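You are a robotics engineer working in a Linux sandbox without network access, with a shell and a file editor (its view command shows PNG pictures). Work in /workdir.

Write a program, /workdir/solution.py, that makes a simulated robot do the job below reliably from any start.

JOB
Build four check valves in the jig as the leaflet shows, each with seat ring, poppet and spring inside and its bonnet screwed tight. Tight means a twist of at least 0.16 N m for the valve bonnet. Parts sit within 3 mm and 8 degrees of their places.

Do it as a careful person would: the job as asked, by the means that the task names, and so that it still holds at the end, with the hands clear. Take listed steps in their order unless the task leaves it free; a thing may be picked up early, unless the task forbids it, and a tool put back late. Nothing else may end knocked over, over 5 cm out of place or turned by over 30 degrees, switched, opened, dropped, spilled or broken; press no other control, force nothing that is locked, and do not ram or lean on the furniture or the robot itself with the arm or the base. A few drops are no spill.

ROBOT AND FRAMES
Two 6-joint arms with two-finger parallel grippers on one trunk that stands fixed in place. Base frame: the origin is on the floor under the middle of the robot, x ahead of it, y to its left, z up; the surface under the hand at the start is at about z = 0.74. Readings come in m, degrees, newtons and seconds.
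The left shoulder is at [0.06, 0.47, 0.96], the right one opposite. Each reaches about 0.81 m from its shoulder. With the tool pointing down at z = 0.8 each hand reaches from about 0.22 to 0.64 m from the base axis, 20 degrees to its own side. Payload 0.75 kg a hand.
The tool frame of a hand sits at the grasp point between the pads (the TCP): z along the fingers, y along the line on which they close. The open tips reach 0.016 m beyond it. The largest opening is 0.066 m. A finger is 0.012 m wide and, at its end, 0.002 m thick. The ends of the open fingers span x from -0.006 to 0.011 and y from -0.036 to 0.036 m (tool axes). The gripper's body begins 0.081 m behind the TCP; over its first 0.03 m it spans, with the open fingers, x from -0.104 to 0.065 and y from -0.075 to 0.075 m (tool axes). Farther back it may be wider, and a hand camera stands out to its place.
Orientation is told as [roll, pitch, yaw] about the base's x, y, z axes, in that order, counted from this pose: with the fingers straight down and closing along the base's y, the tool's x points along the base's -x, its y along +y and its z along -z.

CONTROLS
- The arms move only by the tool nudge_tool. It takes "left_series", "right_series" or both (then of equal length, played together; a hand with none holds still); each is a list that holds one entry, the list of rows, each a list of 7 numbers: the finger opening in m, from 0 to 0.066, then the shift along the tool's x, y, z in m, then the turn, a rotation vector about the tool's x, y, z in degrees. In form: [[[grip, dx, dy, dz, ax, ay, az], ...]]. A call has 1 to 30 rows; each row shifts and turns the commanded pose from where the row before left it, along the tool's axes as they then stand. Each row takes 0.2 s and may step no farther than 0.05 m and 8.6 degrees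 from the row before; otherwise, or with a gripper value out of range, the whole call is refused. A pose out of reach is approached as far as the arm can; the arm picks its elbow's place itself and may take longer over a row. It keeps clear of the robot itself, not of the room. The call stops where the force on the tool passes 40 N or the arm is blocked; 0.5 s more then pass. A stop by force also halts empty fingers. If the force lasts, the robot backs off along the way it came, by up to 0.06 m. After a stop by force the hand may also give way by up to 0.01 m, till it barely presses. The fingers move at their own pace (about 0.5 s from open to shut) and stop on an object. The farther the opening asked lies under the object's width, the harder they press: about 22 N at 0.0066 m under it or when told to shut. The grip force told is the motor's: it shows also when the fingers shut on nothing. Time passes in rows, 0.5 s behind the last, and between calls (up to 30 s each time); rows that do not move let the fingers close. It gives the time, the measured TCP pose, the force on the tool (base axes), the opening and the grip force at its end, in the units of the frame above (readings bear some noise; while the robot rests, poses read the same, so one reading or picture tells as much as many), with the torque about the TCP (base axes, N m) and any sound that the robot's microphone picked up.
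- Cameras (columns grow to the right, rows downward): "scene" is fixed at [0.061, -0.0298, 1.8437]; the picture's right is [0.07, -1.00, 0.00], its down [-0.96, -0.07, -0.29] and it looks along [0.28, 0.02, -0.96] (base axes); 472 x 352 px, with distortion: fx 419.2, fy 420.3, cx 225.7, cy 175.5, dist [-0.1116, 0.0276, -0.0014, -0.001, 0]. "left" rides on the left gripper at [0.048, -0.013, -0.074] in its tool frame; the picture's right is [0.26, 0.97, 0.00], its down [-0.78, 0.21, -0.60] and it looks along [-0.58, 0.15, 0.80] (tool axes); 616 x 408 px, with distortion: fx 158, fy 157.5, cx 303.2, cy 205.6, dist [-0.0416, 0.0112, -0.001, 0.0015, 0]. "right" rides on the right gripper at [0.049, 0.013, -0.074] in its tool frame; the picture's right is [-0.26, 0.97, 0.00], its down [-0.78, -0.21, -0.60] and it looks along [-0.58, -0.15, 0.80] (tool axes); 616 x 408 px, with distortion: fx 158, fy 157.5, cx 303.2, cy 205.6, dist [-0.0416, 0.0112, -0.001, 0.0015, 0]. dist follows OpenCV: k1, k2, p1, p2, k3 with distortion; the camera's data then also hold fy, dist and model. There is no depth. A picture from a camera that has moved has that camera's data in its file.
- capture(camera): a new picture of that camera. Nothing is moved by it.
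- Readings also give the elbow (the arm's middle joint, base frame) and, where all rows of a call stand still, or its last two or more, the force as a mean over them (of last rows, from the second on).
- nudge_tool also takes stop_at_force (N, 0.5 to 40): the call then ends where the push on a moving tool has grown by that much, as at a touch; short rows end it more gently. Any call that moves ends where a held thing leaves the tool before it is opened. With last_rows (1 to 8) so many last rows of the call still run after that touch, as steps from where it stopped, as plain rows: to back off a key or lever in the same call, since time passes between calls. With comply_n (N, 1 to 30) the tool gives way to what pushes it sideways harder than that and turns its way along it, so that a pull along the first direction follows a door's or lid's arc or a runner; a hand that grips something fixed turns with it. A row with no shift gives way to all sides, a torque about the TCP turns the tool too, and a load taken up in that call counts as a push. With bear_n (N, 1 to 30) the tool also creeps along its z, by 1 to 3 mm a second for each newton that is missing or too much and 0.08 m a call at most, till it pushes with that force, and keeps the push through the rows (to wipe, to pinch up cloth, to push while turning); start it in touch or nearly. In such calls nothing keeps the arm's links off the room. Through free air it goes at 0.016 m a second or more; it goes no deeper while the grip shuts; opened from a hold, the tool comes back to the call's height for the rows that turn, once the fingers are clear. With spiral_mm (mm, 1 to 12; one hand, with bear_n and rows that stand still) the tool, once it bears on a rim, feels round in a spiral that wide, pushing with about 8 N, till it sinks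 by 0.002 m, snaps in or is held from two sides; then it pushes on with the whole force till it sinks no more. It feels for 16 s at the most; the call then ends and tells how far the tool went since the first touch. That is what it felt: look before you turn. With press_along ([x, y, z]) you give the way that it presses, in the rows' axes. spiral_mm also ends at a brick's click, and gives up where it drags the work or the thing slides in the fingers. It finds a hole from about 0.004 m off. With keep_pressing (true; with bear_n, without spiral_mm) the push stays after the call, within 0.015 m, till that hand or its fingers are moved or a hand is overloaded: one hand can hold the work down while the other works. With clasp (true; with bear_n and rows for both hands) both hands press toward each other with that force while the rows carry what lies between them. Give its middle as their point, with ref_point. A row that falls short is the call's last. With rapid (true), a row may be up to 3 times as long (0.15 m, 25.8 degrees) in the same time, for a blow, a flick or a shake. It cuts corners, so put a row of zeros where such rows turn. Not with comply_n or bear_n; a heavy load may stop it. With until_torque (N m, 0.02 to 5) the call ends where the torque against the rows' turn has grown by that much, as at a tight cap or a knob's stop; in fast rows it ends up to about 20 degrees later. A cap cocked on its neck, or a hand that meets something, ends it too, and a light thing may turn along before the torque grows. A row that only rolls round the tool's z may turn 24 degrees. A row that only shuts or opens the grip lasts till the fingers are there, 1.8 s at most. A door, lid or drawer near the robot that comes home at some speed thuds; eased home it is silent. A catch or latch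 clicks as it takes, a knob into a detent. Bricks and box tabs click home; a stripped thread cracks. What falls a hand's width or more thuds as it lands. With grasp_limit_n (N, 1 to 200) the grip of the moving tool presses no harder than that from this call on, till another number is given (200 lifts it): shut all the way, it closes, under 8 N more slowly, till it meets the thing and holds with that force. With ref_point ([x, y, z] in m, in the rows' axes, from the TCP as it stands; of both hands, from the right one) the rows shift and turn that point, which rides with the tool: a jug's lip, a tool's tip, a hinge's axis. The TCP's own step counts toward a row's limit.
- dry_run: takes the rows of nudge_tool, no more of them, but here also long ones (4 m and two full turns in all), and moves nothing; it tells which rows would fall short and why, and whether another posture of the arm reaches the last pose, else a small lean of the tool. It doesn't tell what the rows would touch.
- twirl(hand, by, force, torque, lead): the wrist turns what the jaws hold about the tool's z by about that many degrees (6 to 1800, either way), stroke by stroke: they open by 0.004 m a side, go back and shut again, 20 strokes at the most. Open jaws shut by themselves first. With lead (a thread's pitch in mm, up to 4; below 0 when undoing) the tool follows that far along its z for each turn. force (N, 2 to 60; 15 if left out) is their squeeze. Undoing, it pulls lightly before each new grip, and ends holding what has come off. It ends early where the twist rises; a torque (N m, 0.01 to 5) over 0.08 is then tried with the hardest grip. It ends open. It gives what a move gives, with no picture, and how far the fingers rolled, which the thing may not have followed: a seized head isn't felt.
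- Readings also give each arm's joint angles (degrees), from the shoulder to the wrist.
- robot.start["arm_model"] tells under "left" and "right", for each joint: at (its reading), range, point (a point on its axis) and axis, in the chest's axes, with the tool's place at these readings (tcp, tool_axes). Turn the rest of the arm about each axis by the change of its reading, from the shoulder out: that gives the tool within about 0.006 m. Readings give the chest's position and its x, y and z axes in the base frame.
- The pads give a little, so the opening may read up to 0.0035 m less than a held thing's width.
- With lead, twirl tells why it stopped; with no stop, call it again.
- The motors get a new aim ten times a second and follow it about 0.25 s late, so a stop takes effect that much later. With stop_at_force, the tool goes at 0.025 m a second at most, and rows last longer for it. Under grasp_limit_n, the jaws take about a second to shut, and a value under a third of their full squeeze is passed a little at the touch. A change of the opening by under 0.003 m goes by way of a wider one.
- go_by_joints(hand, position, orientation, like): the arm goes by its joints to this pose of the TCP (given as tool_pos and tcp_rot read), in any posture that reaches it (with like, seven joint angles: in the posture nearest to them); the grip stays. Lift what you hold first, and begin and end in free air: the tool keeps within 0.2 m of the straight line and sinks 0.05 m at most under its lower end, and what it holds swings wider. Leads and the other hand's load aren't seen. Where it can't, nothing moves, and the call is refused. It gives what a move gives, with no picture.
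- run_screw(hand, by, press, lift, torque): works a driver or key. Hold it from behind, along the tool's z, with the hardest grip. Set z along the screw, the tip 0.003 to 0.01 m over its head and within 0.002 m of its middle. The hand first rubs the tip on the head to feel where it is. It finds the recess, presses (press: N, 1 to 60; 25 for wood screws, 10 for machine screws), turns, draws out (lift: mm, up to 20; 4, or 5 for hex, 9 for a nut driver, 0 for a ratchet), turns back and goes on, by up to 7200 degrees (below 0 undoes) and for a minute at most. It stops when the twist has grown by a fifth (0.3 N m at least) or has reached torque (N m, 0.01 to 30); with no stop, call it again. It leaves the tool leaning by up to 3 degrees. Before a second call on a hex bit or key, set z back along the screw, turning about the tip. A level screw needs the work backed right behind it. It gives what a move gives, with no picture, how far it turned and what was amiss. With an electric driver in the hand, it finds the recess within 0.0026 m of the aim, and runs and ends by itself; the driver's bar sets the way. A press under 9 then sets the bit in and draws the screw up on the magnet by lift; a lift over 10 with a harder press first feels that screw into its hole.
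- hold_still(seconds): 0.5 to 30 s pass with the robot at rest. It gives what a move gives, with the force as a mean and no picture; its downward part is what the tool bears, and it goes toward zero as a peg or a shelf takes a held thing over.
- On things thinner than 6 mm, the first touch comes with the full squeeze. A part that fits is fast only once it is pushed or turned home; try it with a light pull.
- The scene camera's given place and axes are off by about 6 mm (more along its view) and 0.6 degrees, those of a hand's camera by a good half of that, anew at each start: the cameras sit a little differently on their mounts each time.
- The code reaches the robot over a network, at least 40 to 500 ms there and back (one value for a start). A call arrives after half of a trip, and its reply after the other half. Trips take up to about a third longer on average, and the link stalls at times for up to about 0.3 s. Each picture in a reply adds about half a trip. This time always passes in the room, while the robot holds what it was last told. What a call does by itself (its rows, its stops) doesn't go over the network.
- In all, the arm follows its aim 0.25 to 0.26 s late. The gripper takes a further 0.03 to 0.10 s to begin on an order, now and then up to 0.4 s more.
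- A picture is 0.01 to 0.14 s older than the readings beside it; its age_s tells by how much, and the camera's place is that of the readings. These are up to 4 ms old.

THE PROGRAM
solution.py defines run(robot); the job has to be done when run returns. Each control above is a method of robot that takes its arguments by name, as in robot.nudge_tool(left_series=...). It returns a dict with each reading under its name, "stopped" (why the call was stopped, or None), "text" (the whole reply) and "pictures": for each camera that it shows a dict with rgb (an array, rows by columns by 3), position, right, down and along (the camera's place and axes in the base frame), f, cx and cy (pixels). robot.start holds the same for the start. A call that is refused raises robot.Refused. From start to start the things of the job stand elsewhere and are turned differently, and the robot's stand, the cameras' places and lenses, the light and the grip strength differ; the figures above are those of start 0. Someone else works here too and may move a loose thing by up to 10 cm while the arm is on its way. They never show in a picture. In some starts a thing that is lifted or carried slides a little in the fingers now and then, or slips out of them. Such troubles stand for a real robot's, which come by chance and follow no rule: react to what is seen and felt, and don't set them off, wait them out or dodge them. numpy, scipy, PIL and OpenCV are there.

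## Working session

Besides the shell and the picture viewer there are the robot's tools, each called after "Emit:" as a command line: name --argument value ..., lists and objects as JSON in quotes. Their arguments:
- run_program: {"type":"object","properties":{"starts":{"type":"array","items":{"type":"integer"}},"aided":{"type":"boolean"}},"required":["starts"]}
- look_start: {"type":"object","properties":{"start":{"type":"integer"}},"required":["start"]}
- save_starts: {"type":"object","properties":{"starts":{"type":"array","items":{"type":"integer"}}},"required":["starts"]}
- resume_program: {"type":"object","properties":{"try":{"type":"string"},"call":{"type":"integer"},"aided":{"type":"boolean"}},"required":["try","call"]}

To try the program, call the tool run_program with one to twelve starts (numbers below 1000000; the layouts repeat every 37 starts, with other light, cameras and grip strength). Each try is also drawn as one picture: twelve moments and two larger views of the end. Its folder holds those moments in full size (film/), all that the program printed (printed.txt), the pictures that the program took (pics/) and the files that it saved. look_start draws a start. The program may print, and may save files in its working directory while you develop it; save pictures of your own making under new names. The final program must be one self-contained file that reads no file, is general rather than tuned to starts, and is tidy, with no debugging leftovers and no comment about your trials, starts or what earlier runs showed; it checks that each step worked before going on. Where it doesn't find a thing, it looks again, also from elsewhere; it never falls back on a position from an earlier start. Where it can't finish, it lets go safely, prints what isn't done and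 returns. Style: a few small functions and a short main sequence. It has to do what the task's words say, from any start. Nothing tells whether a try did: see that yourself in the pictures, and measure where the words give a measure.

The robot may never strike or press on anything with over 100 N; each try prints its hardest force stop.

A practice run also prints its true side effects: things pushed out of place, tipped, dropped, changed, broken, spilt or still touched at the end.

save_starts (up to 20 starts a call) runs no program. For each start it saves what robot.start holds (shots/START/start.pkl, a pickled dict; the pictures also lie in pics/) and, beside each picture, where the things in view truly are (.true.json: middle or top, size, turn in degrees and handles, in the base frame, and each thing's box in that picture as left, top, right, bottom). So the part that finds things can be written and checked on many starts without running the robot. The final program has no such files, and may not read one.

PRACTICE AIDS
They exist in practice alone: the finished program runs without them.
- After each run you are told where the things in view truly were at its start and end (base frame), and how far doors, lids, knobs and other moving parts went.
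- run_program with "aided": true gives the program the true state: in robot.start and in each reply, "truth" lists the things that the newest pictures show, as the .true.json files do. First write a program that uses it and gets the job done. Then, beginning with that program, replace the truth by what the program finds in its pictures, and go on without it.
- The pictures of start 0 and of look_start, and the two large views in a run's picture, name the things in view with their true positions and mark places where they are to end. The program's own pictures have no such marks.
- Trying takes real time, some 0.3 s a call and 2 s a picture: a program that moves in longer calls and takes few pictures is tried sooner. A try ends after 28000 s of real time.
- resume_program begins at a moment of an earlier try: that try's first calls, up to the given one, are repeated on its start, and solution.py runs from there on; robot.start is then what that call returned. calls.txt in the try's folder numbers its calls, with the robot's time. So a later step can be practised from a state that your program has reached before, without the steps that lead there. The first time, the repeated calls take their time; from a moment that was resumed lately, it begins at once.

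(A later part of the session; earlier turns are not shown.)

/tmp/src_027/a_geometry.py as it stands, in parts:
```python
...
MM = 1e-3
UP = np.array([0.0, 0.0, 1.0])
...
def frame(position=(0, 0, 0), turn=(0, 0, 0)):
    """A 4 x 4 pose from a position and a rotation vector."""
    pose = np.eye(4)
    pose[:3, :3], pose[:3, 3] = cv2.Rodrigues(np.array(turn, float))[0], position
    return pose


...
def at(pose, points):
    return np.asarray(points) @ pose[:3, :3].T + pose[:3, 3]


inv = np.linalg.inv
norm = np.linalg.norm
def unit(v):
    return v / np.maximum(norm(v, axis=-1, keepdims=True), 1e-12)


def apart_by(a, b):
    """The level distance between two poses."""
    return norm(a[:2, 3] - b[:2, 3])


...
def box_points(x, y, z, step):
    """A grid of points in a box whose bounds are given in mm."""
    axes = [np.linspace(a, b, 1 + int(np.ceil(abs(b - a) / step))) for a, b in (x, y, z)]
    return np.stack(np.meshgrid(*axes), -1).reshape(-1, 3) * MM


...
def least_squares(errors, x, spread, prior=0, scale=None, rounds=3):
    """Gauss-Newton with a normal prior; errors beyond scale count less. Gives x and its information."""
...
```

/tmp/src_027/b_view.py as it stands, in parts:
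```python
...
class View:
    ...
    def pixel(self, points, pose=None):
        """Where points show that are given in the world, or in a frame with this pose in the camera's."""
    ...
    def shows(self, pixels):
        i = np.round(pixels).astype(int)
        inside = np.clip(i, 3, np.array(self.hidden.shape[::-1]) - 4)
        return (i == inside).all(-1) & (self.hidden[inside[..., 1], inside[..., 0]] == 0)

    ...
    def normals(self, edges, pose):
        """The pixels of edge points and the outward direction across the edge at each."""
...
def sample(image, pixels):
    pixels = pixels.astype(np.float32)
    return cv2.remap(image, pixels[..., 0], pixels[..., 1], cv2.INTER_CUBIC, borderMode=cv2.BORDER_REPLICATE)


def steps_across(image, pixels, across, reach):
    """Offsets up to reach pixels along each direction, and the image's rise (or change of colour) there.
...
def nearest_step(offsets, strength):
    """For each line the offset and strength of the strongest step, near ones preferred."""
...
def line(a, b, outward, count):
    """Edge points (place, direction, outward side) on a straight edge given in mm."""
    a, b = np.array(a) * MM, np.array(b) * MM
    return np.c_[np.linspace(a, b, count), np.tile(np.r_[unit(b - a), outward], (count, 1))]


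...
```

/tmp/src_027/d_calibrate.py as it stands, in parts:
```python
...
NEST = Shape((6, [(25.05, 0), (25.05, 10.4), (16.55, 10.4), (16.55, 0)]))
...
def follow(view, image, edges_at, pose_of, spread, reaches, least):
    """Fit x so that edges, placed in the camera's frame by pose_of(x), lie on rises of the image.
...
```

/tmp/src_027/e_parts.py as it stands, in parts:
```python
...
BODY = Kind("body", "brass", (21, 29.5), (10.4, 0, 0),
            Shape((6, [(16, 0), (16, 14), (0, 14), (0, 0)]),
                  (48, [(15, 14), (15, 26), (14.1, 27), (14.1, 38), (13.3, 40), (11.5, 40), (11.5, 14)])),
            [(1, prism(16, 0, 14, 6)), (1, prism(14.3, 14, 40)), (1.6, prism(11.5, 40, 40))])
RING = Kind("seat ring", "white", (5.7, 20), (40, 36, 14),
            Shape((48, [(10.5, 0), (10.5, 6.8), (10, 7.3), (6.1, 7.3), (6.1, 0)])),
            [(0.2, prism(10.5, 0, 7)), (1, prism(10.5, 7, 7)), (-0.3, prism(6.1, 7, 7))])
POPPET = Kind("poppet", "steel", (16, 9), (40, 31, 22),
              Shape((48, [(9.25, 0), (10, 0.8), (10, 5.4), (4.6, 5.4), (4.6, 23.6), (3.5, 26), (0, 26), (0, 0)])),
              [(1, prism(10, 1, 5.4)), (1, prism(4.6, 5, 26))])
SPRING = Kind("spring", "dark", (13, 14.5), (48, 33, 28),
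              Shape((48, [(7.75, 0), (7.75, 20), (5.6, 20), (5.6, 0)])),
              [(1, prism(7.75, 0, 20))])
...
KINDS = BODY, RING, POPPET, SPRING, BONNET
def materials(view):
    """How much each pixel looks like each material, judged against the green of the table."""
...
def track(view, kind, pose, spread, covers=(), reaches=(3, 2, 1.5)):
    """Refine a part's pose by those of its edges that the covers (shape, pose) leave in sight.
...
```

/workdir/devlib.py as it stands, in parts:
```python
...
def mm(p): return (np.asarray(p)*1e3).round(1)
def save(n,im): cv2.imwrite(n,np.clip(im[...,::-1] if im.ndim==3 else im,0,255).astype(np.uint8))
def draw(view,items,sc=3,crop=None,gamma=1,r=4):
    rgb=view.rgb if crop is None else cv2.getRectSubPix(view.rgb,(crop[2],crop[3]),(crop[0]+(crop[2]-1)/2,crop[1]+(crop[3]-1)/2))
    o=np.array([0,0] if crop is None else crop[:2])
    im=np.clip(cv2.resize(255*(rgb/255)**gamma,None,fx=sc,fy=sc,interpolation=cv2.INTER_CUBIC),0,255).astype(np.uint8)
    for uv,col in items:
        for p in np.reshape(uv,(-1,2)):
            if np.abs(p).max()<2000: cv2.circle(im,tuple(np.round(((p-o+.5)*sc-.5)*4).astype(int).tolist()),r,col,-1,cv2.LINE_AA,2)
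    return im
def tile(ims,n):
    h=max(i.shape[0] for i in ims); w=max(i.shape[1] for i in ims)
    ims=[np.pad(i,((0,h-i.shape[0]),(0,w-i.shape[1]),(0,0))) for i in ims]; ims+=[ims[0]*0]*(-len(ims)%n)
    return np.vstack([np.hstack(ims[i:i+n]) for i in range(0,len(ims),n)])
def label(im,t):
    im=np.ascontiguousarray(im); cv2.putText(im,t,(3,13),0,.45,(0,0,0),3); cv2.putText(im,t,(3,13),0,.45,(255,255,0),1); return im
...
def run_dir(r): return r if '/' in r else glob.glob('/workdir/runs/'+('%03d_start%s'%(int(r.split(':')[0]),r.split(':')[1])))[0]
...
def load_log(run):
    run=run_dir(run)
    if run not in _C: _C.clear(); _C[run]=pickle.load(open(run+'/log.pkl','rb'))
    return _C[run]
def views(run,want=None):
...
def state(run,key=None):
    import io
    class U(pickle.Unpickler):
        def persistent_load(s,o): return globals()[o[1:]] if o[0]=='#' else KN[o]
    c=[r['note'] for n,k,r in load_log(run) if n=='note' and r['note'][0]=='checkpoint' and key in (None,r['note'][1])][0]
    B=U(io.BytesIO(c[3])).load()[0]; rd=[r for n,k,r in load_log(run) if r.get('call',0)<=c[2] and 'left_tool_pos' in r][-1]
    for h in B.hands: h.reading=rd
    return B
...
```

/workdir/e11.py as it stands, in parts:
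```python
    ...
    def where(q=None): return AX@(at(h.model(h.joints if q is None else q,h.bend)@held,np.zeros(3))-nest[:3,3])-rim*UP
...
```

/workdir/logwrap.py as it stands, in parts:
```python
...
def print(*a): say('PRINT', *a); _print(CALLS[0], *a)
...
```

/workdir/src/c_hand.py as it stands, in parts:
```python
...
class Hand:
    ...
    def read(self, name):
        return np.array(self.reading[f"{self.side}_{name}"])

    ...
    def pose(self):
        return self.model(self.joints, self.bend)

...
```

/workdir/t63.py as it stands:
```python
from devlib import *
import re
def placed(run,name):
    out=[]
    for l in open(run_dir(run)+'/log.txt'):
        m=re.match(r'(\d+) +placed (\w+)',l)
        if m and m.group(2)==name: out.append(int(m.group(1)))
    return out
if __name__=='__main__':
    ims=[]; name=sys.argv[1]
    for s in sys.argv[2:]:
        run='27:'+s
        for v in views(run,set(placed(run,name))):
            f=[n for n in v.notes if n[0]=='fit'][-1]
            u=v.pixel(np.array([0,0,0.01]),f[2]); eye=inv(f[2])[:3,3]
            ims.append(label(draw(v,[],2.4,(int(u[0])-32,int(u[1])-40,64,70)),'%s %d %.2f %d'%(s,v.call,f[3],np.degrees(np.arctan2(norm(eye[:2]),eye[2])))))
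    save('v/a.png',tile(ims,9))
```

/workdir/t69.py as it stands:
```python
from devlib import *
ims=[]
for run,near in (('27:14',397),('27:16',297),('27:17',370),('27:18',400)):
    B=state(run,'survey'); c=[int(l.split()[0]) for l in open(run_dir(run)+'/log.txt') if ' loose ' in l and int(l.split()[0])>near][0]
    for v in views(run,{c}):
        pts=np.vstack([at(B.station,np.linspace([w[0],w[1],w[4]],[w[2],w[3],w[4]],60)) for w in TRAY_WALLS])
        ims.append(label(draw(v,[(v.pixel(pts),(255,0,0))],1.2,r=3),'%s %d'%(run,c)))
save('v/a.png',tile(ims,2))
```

View /workdir/v/a.png

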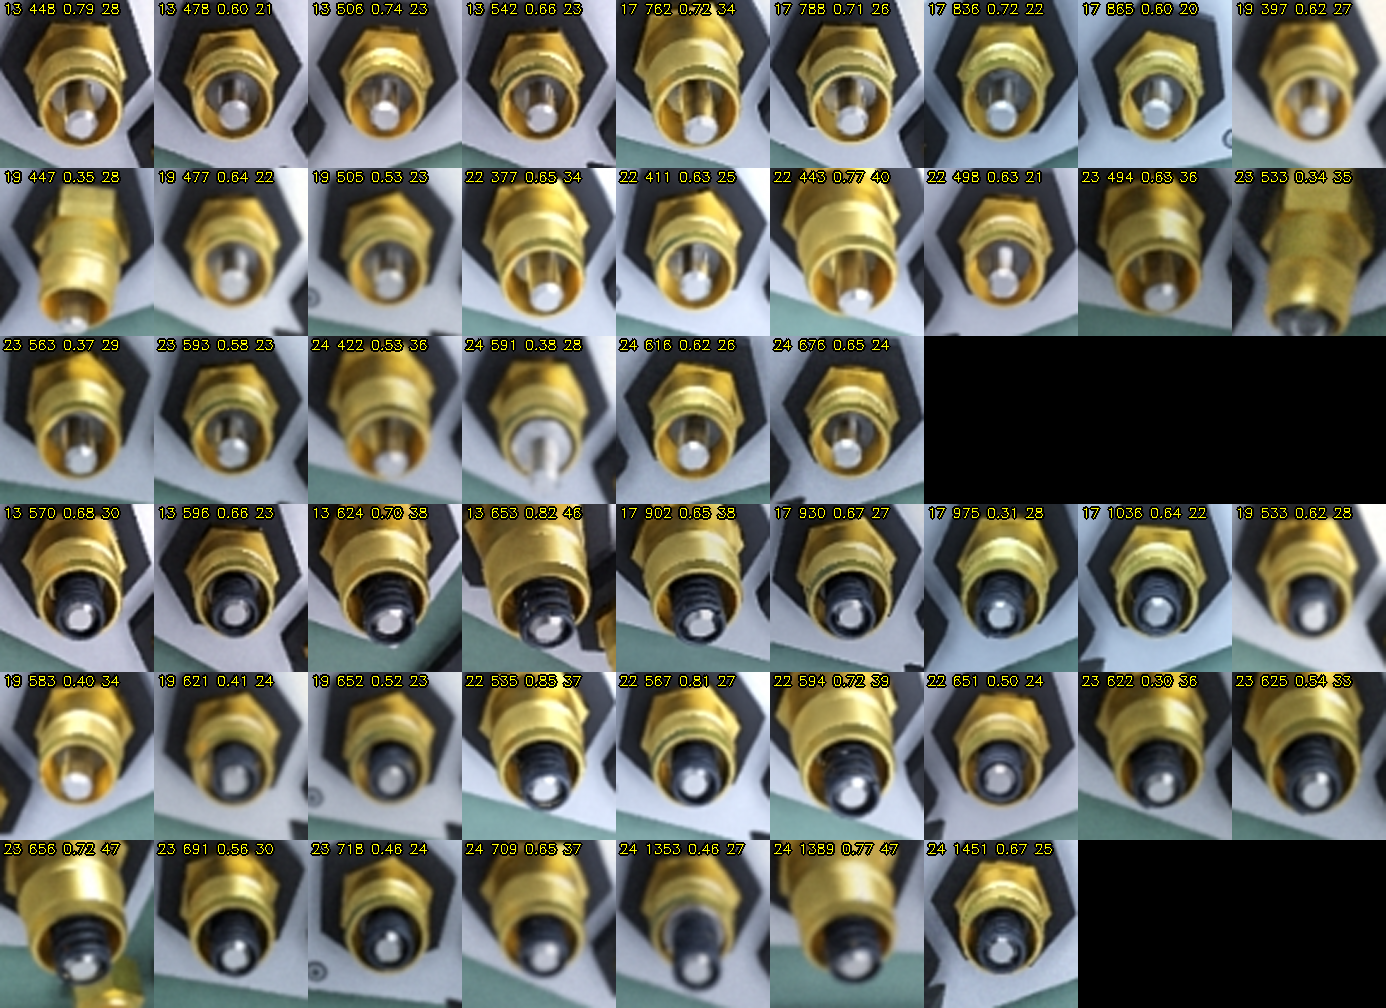

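```bash
cd /workdir; sed -i "s/state(run,'survey')/state(run)/" t69.py; grep -c checkpoint /dev/null; python - <<'E'
from devlib import *
print([r['note'][1] for n,k,r in load_log('27:14') if n=='note' and r['note'][0]=='checkpoint'][:4])
E
python t69.py
```

```text
0
['g', 'clear_behind_jig', 'fit body 1', 'fit body 0']
```

View /workdir/v/a.png

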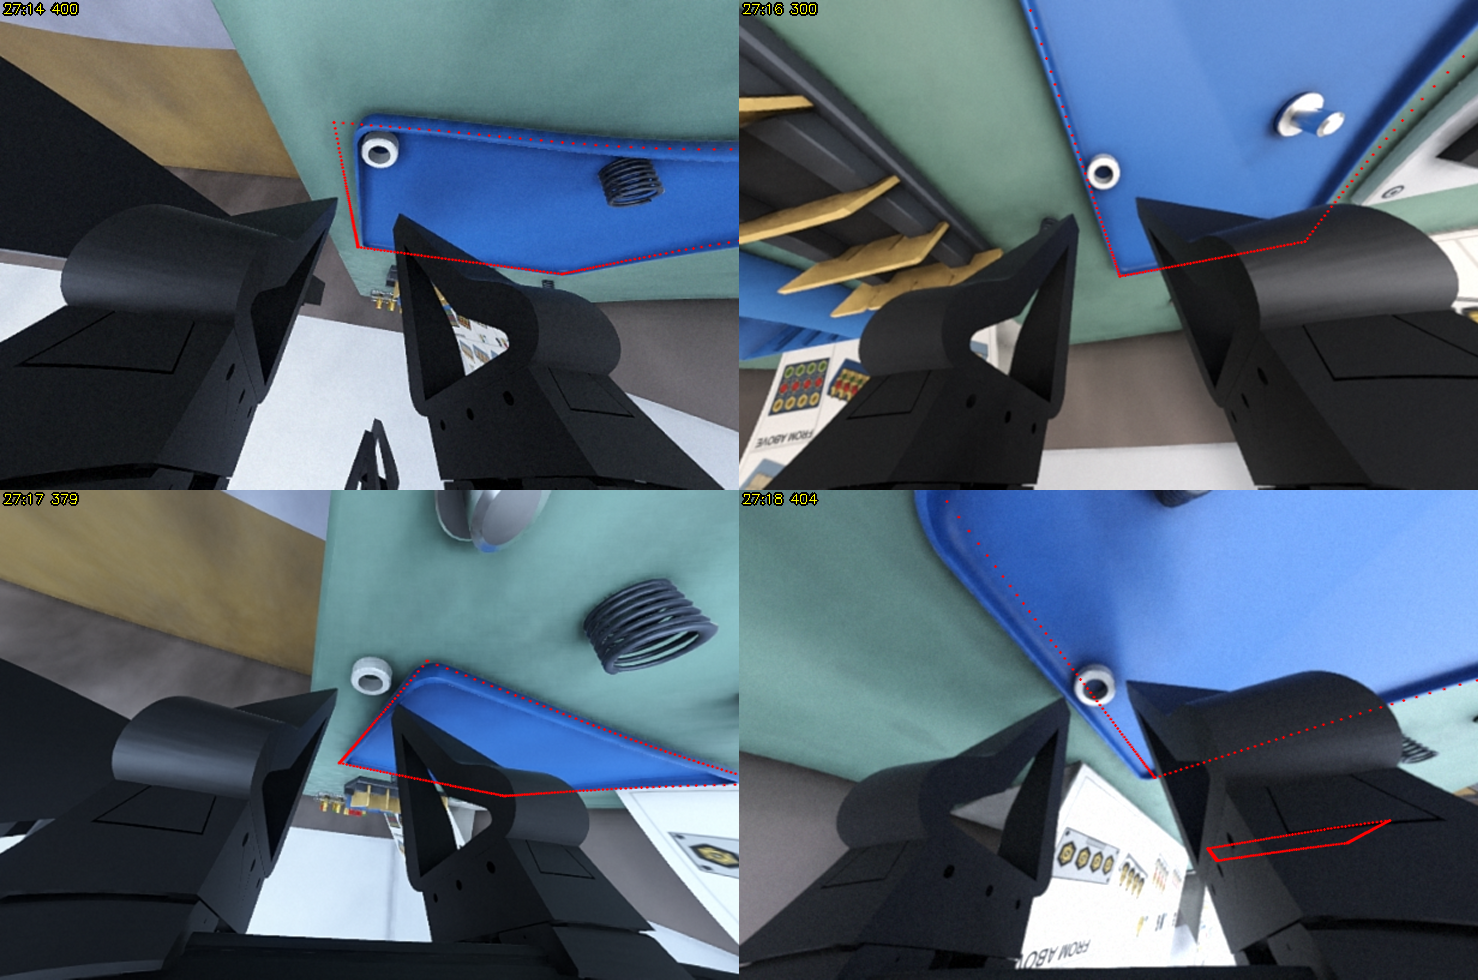

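```bash
cd /workdir; cat > t70.py <<'E'
from devlib import *
def matness(view):
    r, g, b = np.moveaxis(view.rgb + 1, 2, 0)
    table = (g > 1.12 * r) & (g > 0.95 * b) & (b > 0.9 * r) & (g > 50) & (view.hidden == 0)
    green = np.median(view.rgb[table], 0) if table.sum() > 500 else np.float32([115, 150, 150])
    r, g, b = np.moveaxis((view.rgb + 1) / green, 2, 0)
    ramp=lambda v,l,h: np.clip((v-l)/(h-l),0,1)
    return ramp(np.minimum(r,g)-np.abs(b-g)*1.5, 0.1, 0.6)
def edges(L,W,H):
    e=[]
    for s in(-1,1):
        for z in (0,H): e+= [line((-L+14,W*s,z),(L-14,W*s,z),(0,s,0),50), line((L*s,-W+14,z),(L*s,W-14,z),(s,0,0),35)]
    return np.vstack(e)
def fit(view,pose,dims,free=False,spread=(6*MM,6*MM,2*MM,.03)):
    im=np.float32(255*matness(view))**1.0
    def P(x): return inv(view.pose)@pose@frame(x[:3],x[3]*UP)
    E=edges(*dims)
    def ea(seen):
        eye=inv(seen)[:3,3]; facing=((eye-E[:,:3])*E[:,6:9]).sum(1)>0
        e=E[facing==(E[:,2]==0)]
        return e[view.shows(view.pixel(e[:,:3],seen))&(norm(e[:,:2]-eye[:2],axis=1)<2.2*eye[2])&(at(seen,e[:,:3])[:,2]>.02)]
    x,info,share=follow(view,im,ea,P,spread,(14,10,6,3,2),25)
    return x,share,ea(P(x)),P(x),im
if __name__=='__main__':
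  ims=[]
  for s in sys.argv[1:]:
    run='27:'+s; B=state(run); c0=[int(l.split()[0]) for l in open(run_dir(run)+'/log.txt') if 'STEP' in l][:2]
    for v in views(run,set(range(c0[0],c0[1]+1))):
        for y in(263,-253):
            T=B.station@frame([-54.5*MM,y*MM,0])
            if norm((v.pose[:3,3]-T[:3,3])[:2])>.13: continue
            x,share,e,P,im=fit(v,T,(135,91.5,12))
            print(s,v.call,y,mm(x[:3]),np.degrees(x[3]).round(1),'%.2f'%share,len(e))
            if len(ims)<6 and v.call%2: ims.append(label(draw(v,[(v.pixel(e[:,:3],P),(255,0,0))],1.1,r=3),'%s %d'%(run,v.call)))
  save('v/a.png',tile(ims,2))
E
python t70.py 14 16 17 18
```

```text
14 42 263 [ 9.1 -7.3 -6.4] -0.1 0.98 89
14 44 263 [0. 0. 0.] 0.0 0.00 2
14 54 -253 [ 7.2 -2.3 -1.6] -0.0 1.00 72
16 40 263 [-13.4   5.1  -0.8] -1.4 0.50 70
16 56 -253 [ 4.7 -5.1 -1.8] -0.2 0.91 94
16 58 -253 [0. 0. 0.] 0.0 0.00 17
17 42 263 [ 9.2 -7.  -5.4] -0.3 0.96 110
17 44 263 [ 5.7 -3.1  0.6] -0.1 0.81 47
17 54 -253 [ 6.8 -2.6 -1.4] -0.1 0.99 95
18 40 263 [ 7.7 -8.4 -5.9] -0.1 1.00 79
18 56 -253 [ 7.3 -3.1 -0.4] -0.4 0.94 97
18 58 -253 [ 8.  -1.1  0.2] 0.2 0.97 30
18 68 263 [ 9.5 -8.9 -6.7] -0.3 1.00 103
18 84 -253 [ 7.3 -4.6  0.2] -0.0 0.96 109
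18 86 -253 [ 7.8 -2.8  0.3] 0.2 1.00 45Traceback (most recent call last):
  File "/workdir/t70.py", line 35, in <module>
    save('v/a.png',tile(ims,2))
                   ~~~~^^^^^^^
  File "/workdir/devlib.py", line 15, in tile
    h=max(i.shape[0] for i in ims); w=max(i.shape[1] for i in ims)
ValueError: max() iterable argument is empty
```

View /workdir/v/a.png

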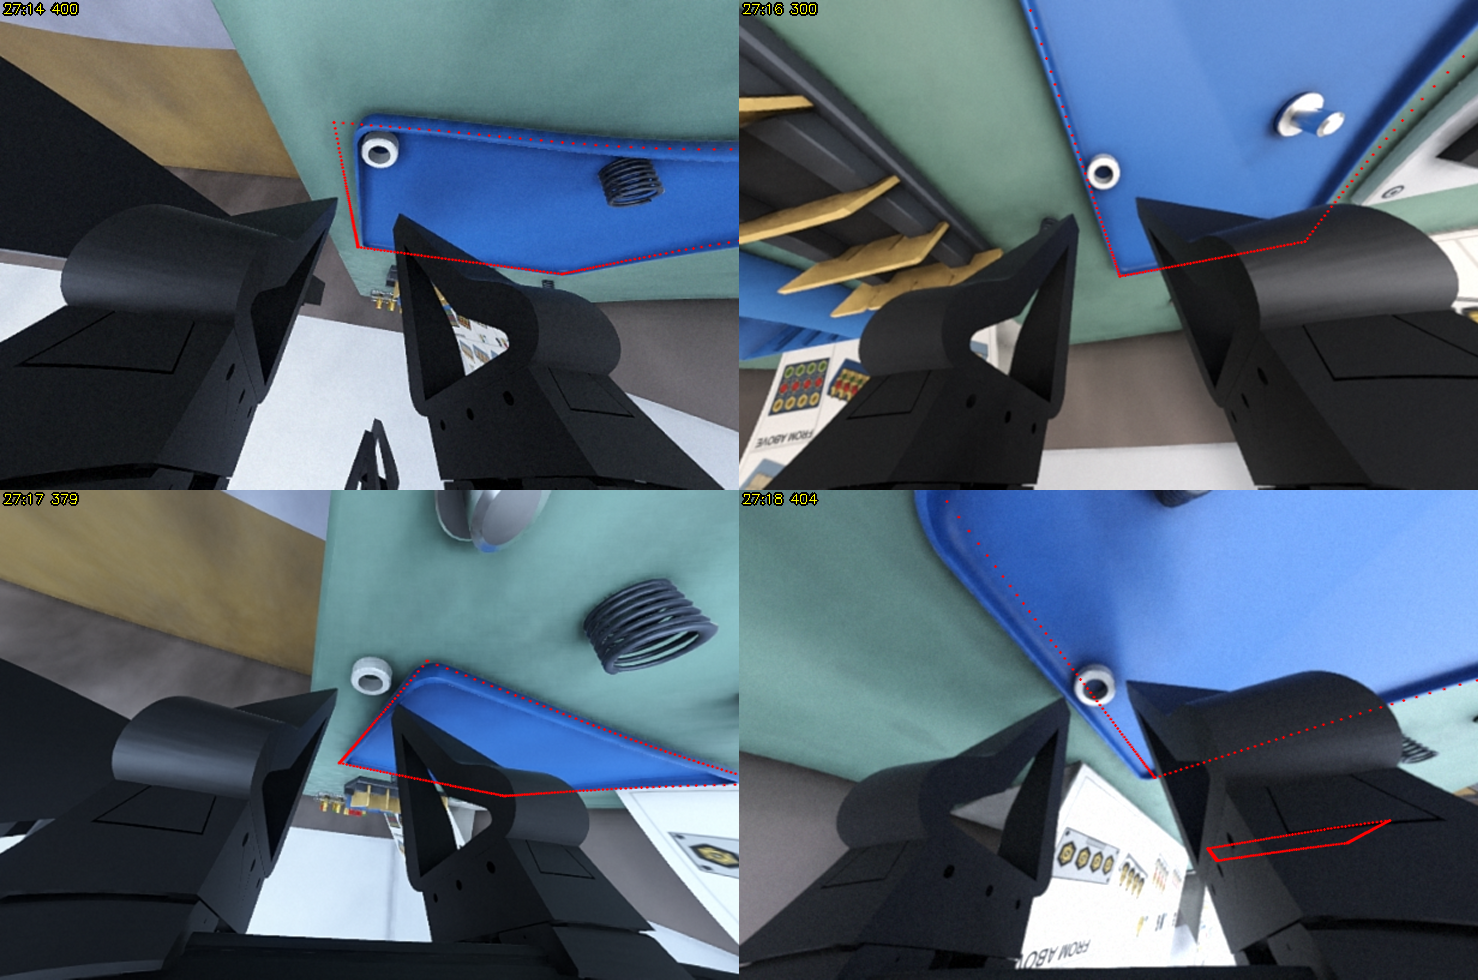

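```bash
cd /workdir; cat > t71.py <<'E'
from t70 import *
def E_of(b):
    x0,y0,x1,y1,H=b; e=[]
    for z in (0,H):
        e+=[line((x0+16,y0,z),(x1-16,y0,z),(0,-1,0),50),line((x0+16,y1,z),(x1-16,y1,z),(0,1,0),50),line((x0,y0+16,z),(x0,y1-16,z),(-1,0,0),35),line((x1,y0+16,z),(x1,y1-16,z),(1,0,0),35)]
    return np.vstack(e)
for name,b0 in(('left',[-176,168,86,343,12]),('right',[-181,-346,87,-165,12])):
  allobs=[]
  for s in range(13,25):
    run='27:%d'%s; B=state(run); obs=[]; b0=np.array(b0,float); E=E_of(b0)
    for v in views(run,set(range(38,330))):
        seen=inv(v.pose)@B.station; eye=inv(seen)[:3,3]
        if norm(eye[:2]-(b0[:2]+b0[2:4])/2e3)>.2: continue
        facing=((eye-E[:,:3])*E[:,6:9]).sum(1)>0
        k=(facing==(E[:,2]==0))&v.shows(v.pixel(E[:,:3],seen))&(norm(E[:,:2]-eye[:2],axis=1)<1.5*eye[2])&(at(seen,E[:,:3])[:,2]>.02)
        if k.sum()<10: continue
        px,ac=v.normals(E[k],seen); off,rise=nearest_step(*steps_across(np.float32(255*matness(v)),px,ac,7))
        g=rise>40; obs.append((v,seen,np.flatnonzero(k)[g],(px+ac*off[:,None])[g],ac[g]))
    def err(x,obs=obs):
        E=E_of(x); return np.concatenate([((v.pixel(E[k,:3],seen)-f)*ac).sum(1)*.3 for v,seen,k,f,ac in obs])
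    x,_=least_squares(err,b0.copy(),np.array([20,20,20,20,5.]),prior=b0,scale=.5,rounds=5); print(name,s,len(obs),x.round(1),np.median(np.abs(err(x))/.3).round(2)); allobs+=obs
  x,_=least_squares(lambda x:err(x,allobs),b0.copy(),np.array([20,20,20,20,5.]),prior=b0,scale=.5,rounds=5); print('ALL',x.round(1))
E
python t71.py
```

```text
left 13 31 [-173.8  164.    86.1  346.5    7.7] 0.78
left 14 14 [-165.6  165.5   87.1  346.5    8.7] 0.58
left 15 32 [-179.1  165.2   85.3  346.4    7.4] 0.39
left 16 25 [-167.7  158.5   74.1  336.7    8.9] 1.2
left 17 25 [-173.5  167.    85.7  346.7    9. ] 0.8
left 18 12 [-183.2  163.9   87.5  345.2    7.6] 0.28
left 19 19 [-176.7  170.5   87.   341.9   12.2] 1.67
left 20 20 [-182.   166.    86.8  346.6    8. ] 0.51
left 21 39 [-181.9  163.4   87.2  344.1    9.6] 0.6
left 22 13 [-161.   164.    83.1  343.4    7. ] 0.69
left 23 19 [-184.5  165.6   85.3  346.     8.7] 0.64
left 24 20 [-156.5  166.7   85.5  346.5   10.1] 0.57
ALL [-180.2  164.7   86.7  346.1    8. ]
right 13 12 [-186.4 -350.5   88.1 -164.8    7.4] 0.33
right 14 16 [-184.7 -348.9   88.9 -164.8    9.7] 0.54
right 15 16 [-184.3 -349.    86.5 -165.2    9.8] 0.3
right 16 22 [-186.5 -347.8   86.  -164.7    8.9] 1.08
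right 17 15 [-180.1 -348.3   85.5 -164.4   12.3] 0.54
right 18 22 [-184.5 -348.2   87.6 -164.3   11.1] 0.71
right 19 24 [-175.8 -348.    86.3 -164.2   10.4] 0.63
right 20 11 [-186.8 -350.5   88.7 -165.1    7.9] 0.51
right 21 24 [-186.7 -349.1   85.5 -165.4    8.9] 0.45
right 22 21 [-179.7 -348.1   85.  -165.3   12.1] 0.92
right 23 19 [-177.2 -350.4   85.9 -165.3    9.5] 0.57
right 24 12 [-180.  -348.7   87.4 -164.4   10.2] 0.48
ALL [-186.2 -348.6   86.9 -164.9   10.1]
```

```bash
cd /workdir; cat > t72.py <<'E'
from t70 import *
exec(open('t71.py').read().split('for name')[0].split('\n',1)[1])
ims=[]
for s in (16,19,22):
    run='27:%d'%s; B=state(run); b0=np.array([-186,165,87,348,11.]); E=E_of(b0); c=0
    for v in views(run,set(range(38,330))):
        seen=inv(v.pose)@B.station; eye=inv(seen)[:3,3]
        if norm(eye[:2]-(b0[:2]+b0[2:4])/2e3)>.15: continue
        facing=((eye-E[:,:3])*E[:,6:9]).sum(1)>0
        k=(facing==(E[:,2]==0))&(at(seen,E[:,:3])[:,2]>.02)
        c+=1
        if c in(1,3): ims.append(label(draw(v,[(v.pixel(E[k,:3],seen),(255,0,0))],1.1,r=3),'%s %d'%(run,v.call)))
save('v/b.png',tile(ims,2))
E
python t72.py
```

```text
(no output)
```

View /workdir/v/b.png

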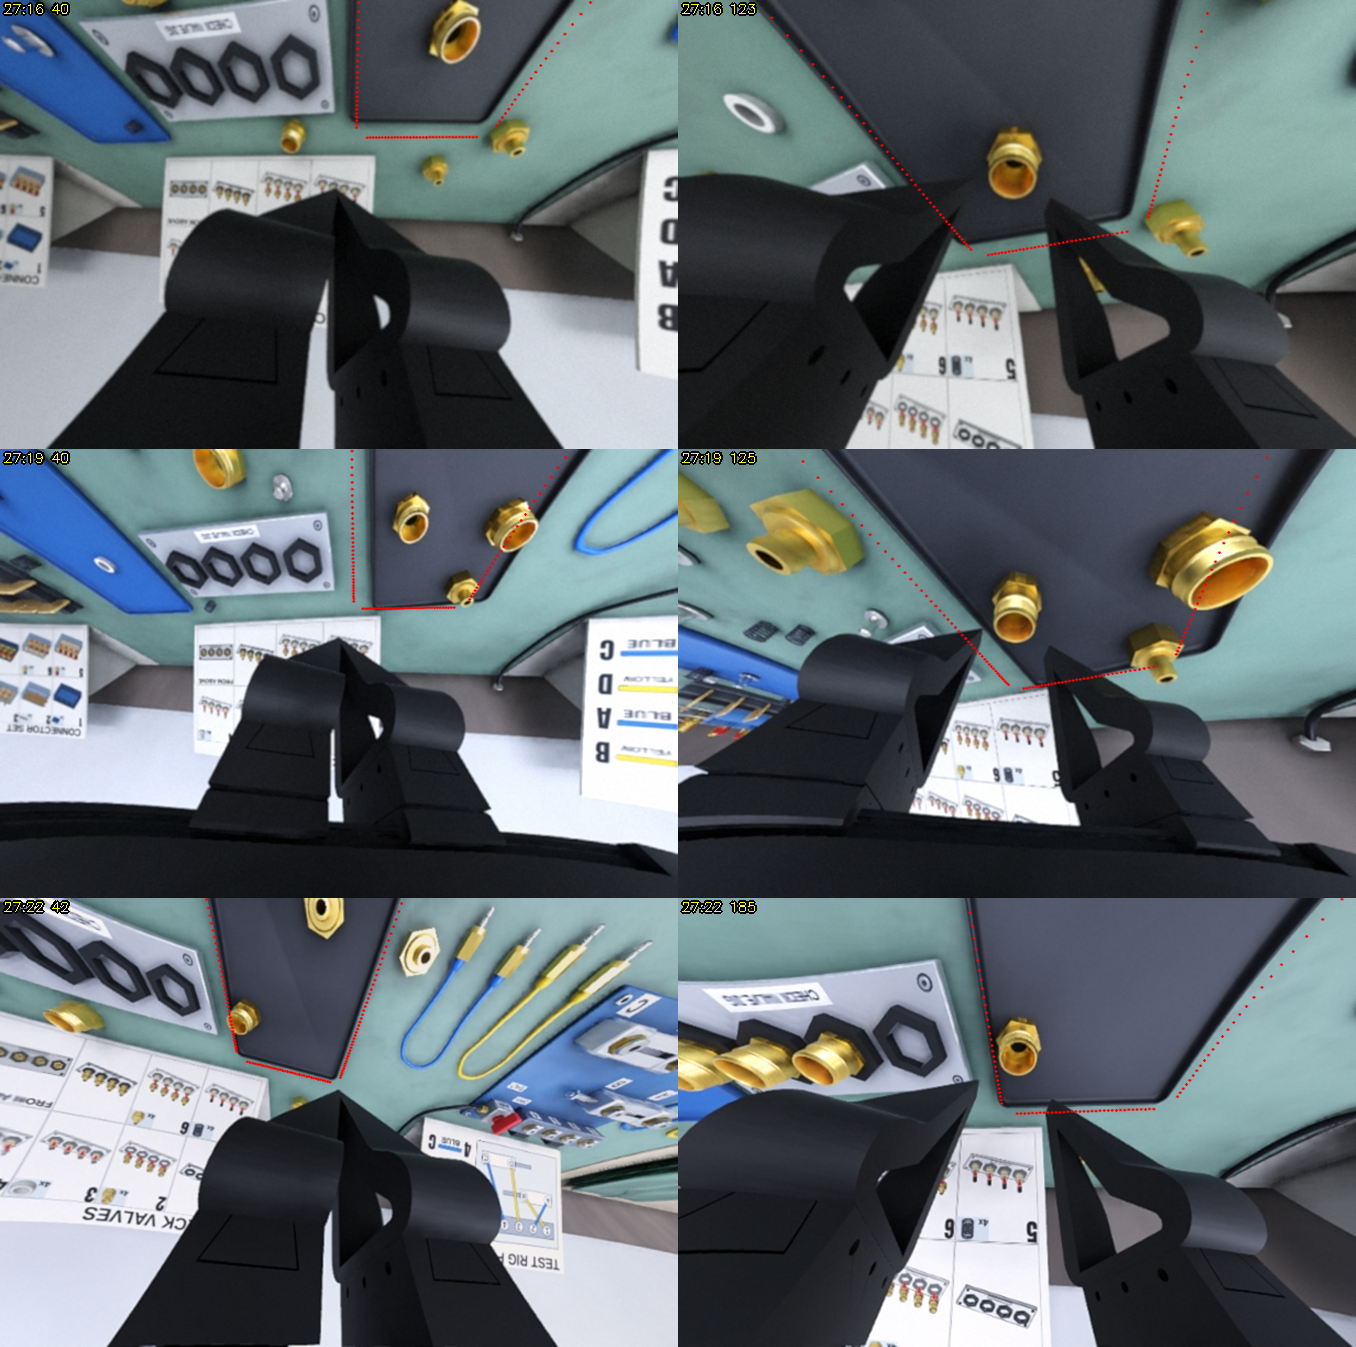

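```bash
cd /workdir; cat > t73.py <<'E'
from devlib import *
from t63 import placed
def depth_to(self, points, direction):
    p = points[:, None] + unit(direction)[:, None] * (np.arange(1, 60, 1.0) * MM)[:, None]
    x, y, row = np.abs(p[..., 0]), np.abs(p[..., 1]), np.clip(p[..., 2] * 4000 + 0.5, -1, 259).astype(int)
    hit = np.zeros(p.shape[:2], bool)
    for sides, section in self.sections:
        radius = np.maximum(x, 0.5 * x + 0.866 * y) if sides == 6 else np.hypot(x, y)
        hit |= (section[row, np.minimum(radius * 4000 + 0.5, 159).astype(int)] & (p[..., 2] > 0))
    return np.where(hit.any(1),hit.argmax(1),99)
def brass_expected(eye,spots,stack):
    d=unit(spots-eye); start=spots-28*MM*d
    D=np.array([np.full(len(spots),98)]+[depth_to(k.shape,at(inv(p),start),d@p[:3,:3]) for k,p in stack])
    return np.array([0]+[k.six_sided for k,p in stack])[D.argmin(0)]
ims=[]
for name,kind in (('seat',RING),('poppet',POPPET),('spring',SPRING)):
  for s in range(13,25):
    run='27:%d'%s
    if not placed(run,name): continue
    B=state(run)
    for v in views(run,set(placed(run,name))):
        f=[n for n in v.notes if n[0]=='fit'][-1]; j=[n for n in v.notes if n[0]=='jig'][-1]; v.pose=B.jig@inv(j[1])
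        p=v.pose@f[2]; nest=min(B.nests,key=lambda n:apart_by(n,p))
        body,share=track(v,BODY,nest,[1,1,.5,0,0,2],[(NEST,nest)])
        spots=at(body,box_points((-14,14),(-14,14),(40,40),1)); spots=spots[norm(spots[:,:2]-body[:2,3],axis=1)<14*MM]
        obs=np.clip(sample(materials(v)['brass'],v.pixel(spots)[None])[0],0,1); eye=v.pose[:3,3]
        i=KINDS.index(kind); under=[(k,body@frame(k.seat*UP)) for k in KINDS[:i]]
        sc=[np.mean(np.abs(brass_expected(eye,spots,under+top)-obs)) for top in [[(kind,body@frame((kind.seat+h*MM)*UP))] for h in (0,6,12,18)]+[[]]]
        e=eye-nest[:3,3]; ang=np.degrees(np.arctan2(norm(e[:2]),e[2]-.03))
        flag=np.argmin(sc)!=0 or share<.5 or sc[0]>.22 or np.sort(sc)[1]-sc[0]<.02
        if flag: print(name,s,v.call,'ang %.0f body %.2f edge %.2f'%(ang,share,f[3]),np.round(sc,2))
E
python t73.py
```

```text
seat 13 334 ang 29 body 0.64 edge 0.77 [0.12 0.21 0.4  0.52 0.12]
seat 13 360 ang 26 body 0.68 edge 0.81 [0.14 0.2  0.38 0.51 0.11]
seat 13 391 ang 41 body 0.65 edge 0.46 [0.09 0.2  0.36 0.5  0.09]
seat 13 421 ang 28 body 0.64 edge 0.74 [0.13 0.19 0.37 0.52 0.12]
seat 16 229 ang 26 body 0.62 edge 0.70 [0.14 0.22 0.4  0.52 0.12]
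seat 16 257 ang 23 body 0.54 edge 0.72 [0.13 0.24 0.4  0.52 0.14]
seat 16 297 ang 24 body 0.63 edge 0.75 [0.13 0.24 0.39 0.5  0.12]
seat 17 268 ang 36 body 0.64 edge 0.85 [0.1  0.21 0.36 0.47 0.1 ]
seat 17 608 ang 48 body 0.69 edge 0.00 [0.05 0.16 0.32 0.56 0.05]
seat 18 346 ang 22 body 0.59 edge 0.67 [0.12 0.24 0.39 0.5  0.14]
seat 18 372 ang 23 body 0.55 edge 0.81 [0.13 0.21 0.36 0.5  0.12]
seat 18 600 ang 24 body 0.46 edge 0.79 [0.12 0.2  0.37 0.51 0.13]
seat 19 273 ang 31 body 0.54 edge 0.80 [0.12 0.18 0.39 0.51 0.12]
seat 19 339 ang 29 body 0.53 edge 0.62 [0.13 0.22 0.4  0.52 0.11]
seat 19 367 ang 25 body 0.51 edge 0.60 [0.14 0.22 0.4  0.52 0.12]
seat 20 322 ang 25 body 0.58 edge 0.78 [0.14 0.23 0.39 0.51 0.1 ]
seat 20 347 ang 25 body 0.71 edge 0.77 [0.12 0.22 0.4  0.52 0.14]
seat 22 345 ang 49 body 0.72 edge 0.00 [0.05 0.16 0.32 0.55 0.05]
seat 23 310 ang 40 body 0.65 edge 0.39 [0.09 0.2  0.37 0.49 0.1 ]
seat 23 371 ang 38 body 0.57 edge 0.62 [0.12 0.22 0.39 0.51 0.12]
seat 23 403 ang 34 body 0.59 edge 0.52 [0.11 0.2  0.37 0.48 0.09]
seat 23 462 ang 51 body 0.63 edge 0.00 [0.06 0.14 0.32 0.58 0.06]
seat 23 465 ang 23 body 0.68 edge 0.69 [0.13 0.26 0.4  0.5  0.12]
seat 24 261 ang 37 body 0.66 edge 0.79 [0.08 0.2  0.36 0.48 0.1 ]
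seat 24 298 ang 28 body 0.51 edge 0.33 [0.18 0.15 0.31 0.48 0.28]
poppet 13 448 ang 31 body 0.61 edge 0.79 [0.24 0.33 0.4  0.43 0.32]
poppet 13 542 ang 24 body 0.55 edge 0.66 [0.23 0.25 0.33 0.39 0.31]
poppet 17 762 ang 37 body 0.56 edge 0.72 [0.32 0.38 0.45 0.5  0.32]
poppet 17 788 ang 28 body 0.64 edge 0.71 [0.24 0.3  0.37 0.42 0.33]
poppet 18 657 ang 22 body 0.59 edge 0.64 [0.15 0.14 0.22 0.29 0.33]
poppet 18 683 ang 22 body 0.62 edge 0.60 [0.17 0.16 0.23 0.3  0.33]
poppet 18 717 ang 23 body 0.47 edge 0.67 [0.16 0.2  0.3  0.35 0.25]
poppet 19 397 ang 29 body 0.55 edge 0.62 [0.27 0.3  0.35 0.39 0.34]
poppet 19 447 ang 30 body 0.39 edge 0.35 [0.41 0.53 0.6  0.63 0.24]
poppet 19 477 ang 24 body 0.63 edge 0.64 [0.17 0.18 0.25 0.3  0.3 ]
poppet 19 505 ang 24 body 0.53 edge 0.53 [0.19 0.19 0.25 0.31 0.33]
poppet 22 377 ang 36 body 0.59 edge 0.65 [0.3  0.38 0.45 0.5  0.33]
poppet 22 443 ang 42 body 0.65 edge 0.77 [0.33 0.39 0.49 0.49 0.27]
poppet 23 494 ang 38 body 0.66 edge 0.63 [0.34 0.39 0.46 0.5  0.32]
poppet 23 533 ang 38 body 0.32 edge 0.34 [0.46 0.52 0.62 0.65 0.22]
poppet 23 563 ang 30 body 0.56 edge 0.37 [0.28 0.3  0.36 0.41 0.34]
poppet 23 593 ang 25 body 0.57 edge 0.58 [0.2  0.22 0.29 0.35 0.32]
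poppet 24 422 ang 38 body 0.56 edge 0.53 [0.36 0.4  0.47 0.5  0.32]
poppet 24 591 ang 30 body 0.55 edge 0.38 [0.37 0.24 0.16 0.12 0.57]
spring 13 570 ang 31 body 0.64 edge 0.68 [0.12 0.12 0.12 0.13 0.31]
spring 13 596 ang 24 body 0.61 edge 0.66 [0.14 0.12 0.12 0.13 0.31]
spring 13 624 ang 39 body 0.63 edge 0.70 [0.14 0.13 0.13 0.16 0.31]
spring 13 653 ang 48 body 0.63 edge 0.82 [0.11 0.11 0.12 0.19 0.28]
spring 17 902 ang 40 body 0.59 edge 0.65 [0.11 0.1  0.1  0.14 0.29]
spring 17 930 ang 28 body 0.62 edge 0.67 [0.12 0.1  0.1  0.11 0.31]
spring 17 975 ang 29 body 0.52 edge 0.31 [0.13 0.11 0.11 0.11 0.3 ]
spring 17 1036 ang 23 body 0.62 edge 0.64 [0.13 0.1  0.1  0.11 0.29]
spring 18 751 ang 26 body 0.54 edge 0.42 [0.15 0.13 0.13 0.14 0.31]
spring 18 780 ang 32 body 0.50 edge 0.44 [0.15 0.14 0.14 0.15 0.32]
spring 18 823 ang 22 body 0.48 edge 0.60 [0.17 0.14 0.14 0.15 0.31]
spring 18 851 ang 33 body 0.53 edge 0.73 [0.14 0.13 0.13 0.14 0.33]
spring 19 533 ang 29 body 0.57 edge 0.62 [0.15 0.13 0.13 0.14 0.33]
spring 19 583 ang 35 body 0.56 edge 0.40 [0.43 0.43 0.43 0.41 0.31]
spring 19 621 ang 24 body 0.41 edge 0.41 [0.16 0.15 0.15 0.16 0.32]
spring 19 652 ang 24 body 0.51 edge 0.52 [0.18 0.15 0.15 0.16 0.33]
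spring 22 535 ang 38 body 0.62 edge 0.85 [0.14 0.14 0.14 0.15 0.31]
spring 22 567 ang 28 body 0.56 edge 0.81 [0.15 0.13 0.13 0.14 0.34]
spring 22 594 ang 41 body 0.55 edge 0.72 [0.14 0.14 0.14 0.18 0.32]
spring 22 651 ang 25 body 0.55 edge 0.50 [0.13 0.12 0.12 0.13 0.26]
spring 23 622 ang 38 body 0.61 edge 0.30 [0.11 0.11 0.11 0.14 0.3 ]
spring 23 625 ang 35 body 0.51 edge 0.54 [0.11 0.11 0.11 0.13 0.29]
spring 23 656 ang 49 body 0.64 edge 0.72 [0.1  0.1  0.12 0.19 0.27]
spring 23 691 ang 31 body 0.54 edge 0.56 [0.15 0.13 0.13 0.14 0.34]
spring 23 718 ang 25 body 0.50 edge 0.46 [0.15 0.13 0.13 0.14 0.3 ]
spring 24 709 ang 38 body 0.54 edge 0.65 [0.15 0.15 0.15 0.17 0.33]
spring 24 1353 ang 28 body 0.48 edge 0.46 [0.16 0.14 0.14 0.15 0.35]
spring 24 1389 ang 49 body 0.53 edge 0.77 [0.12 0.12 0.12 0.18 0.26]
spring 24 1451 ang 26 body 0.61 edge 0.67 [0.12 0.1  0.1  0.11 0.3 ]
```

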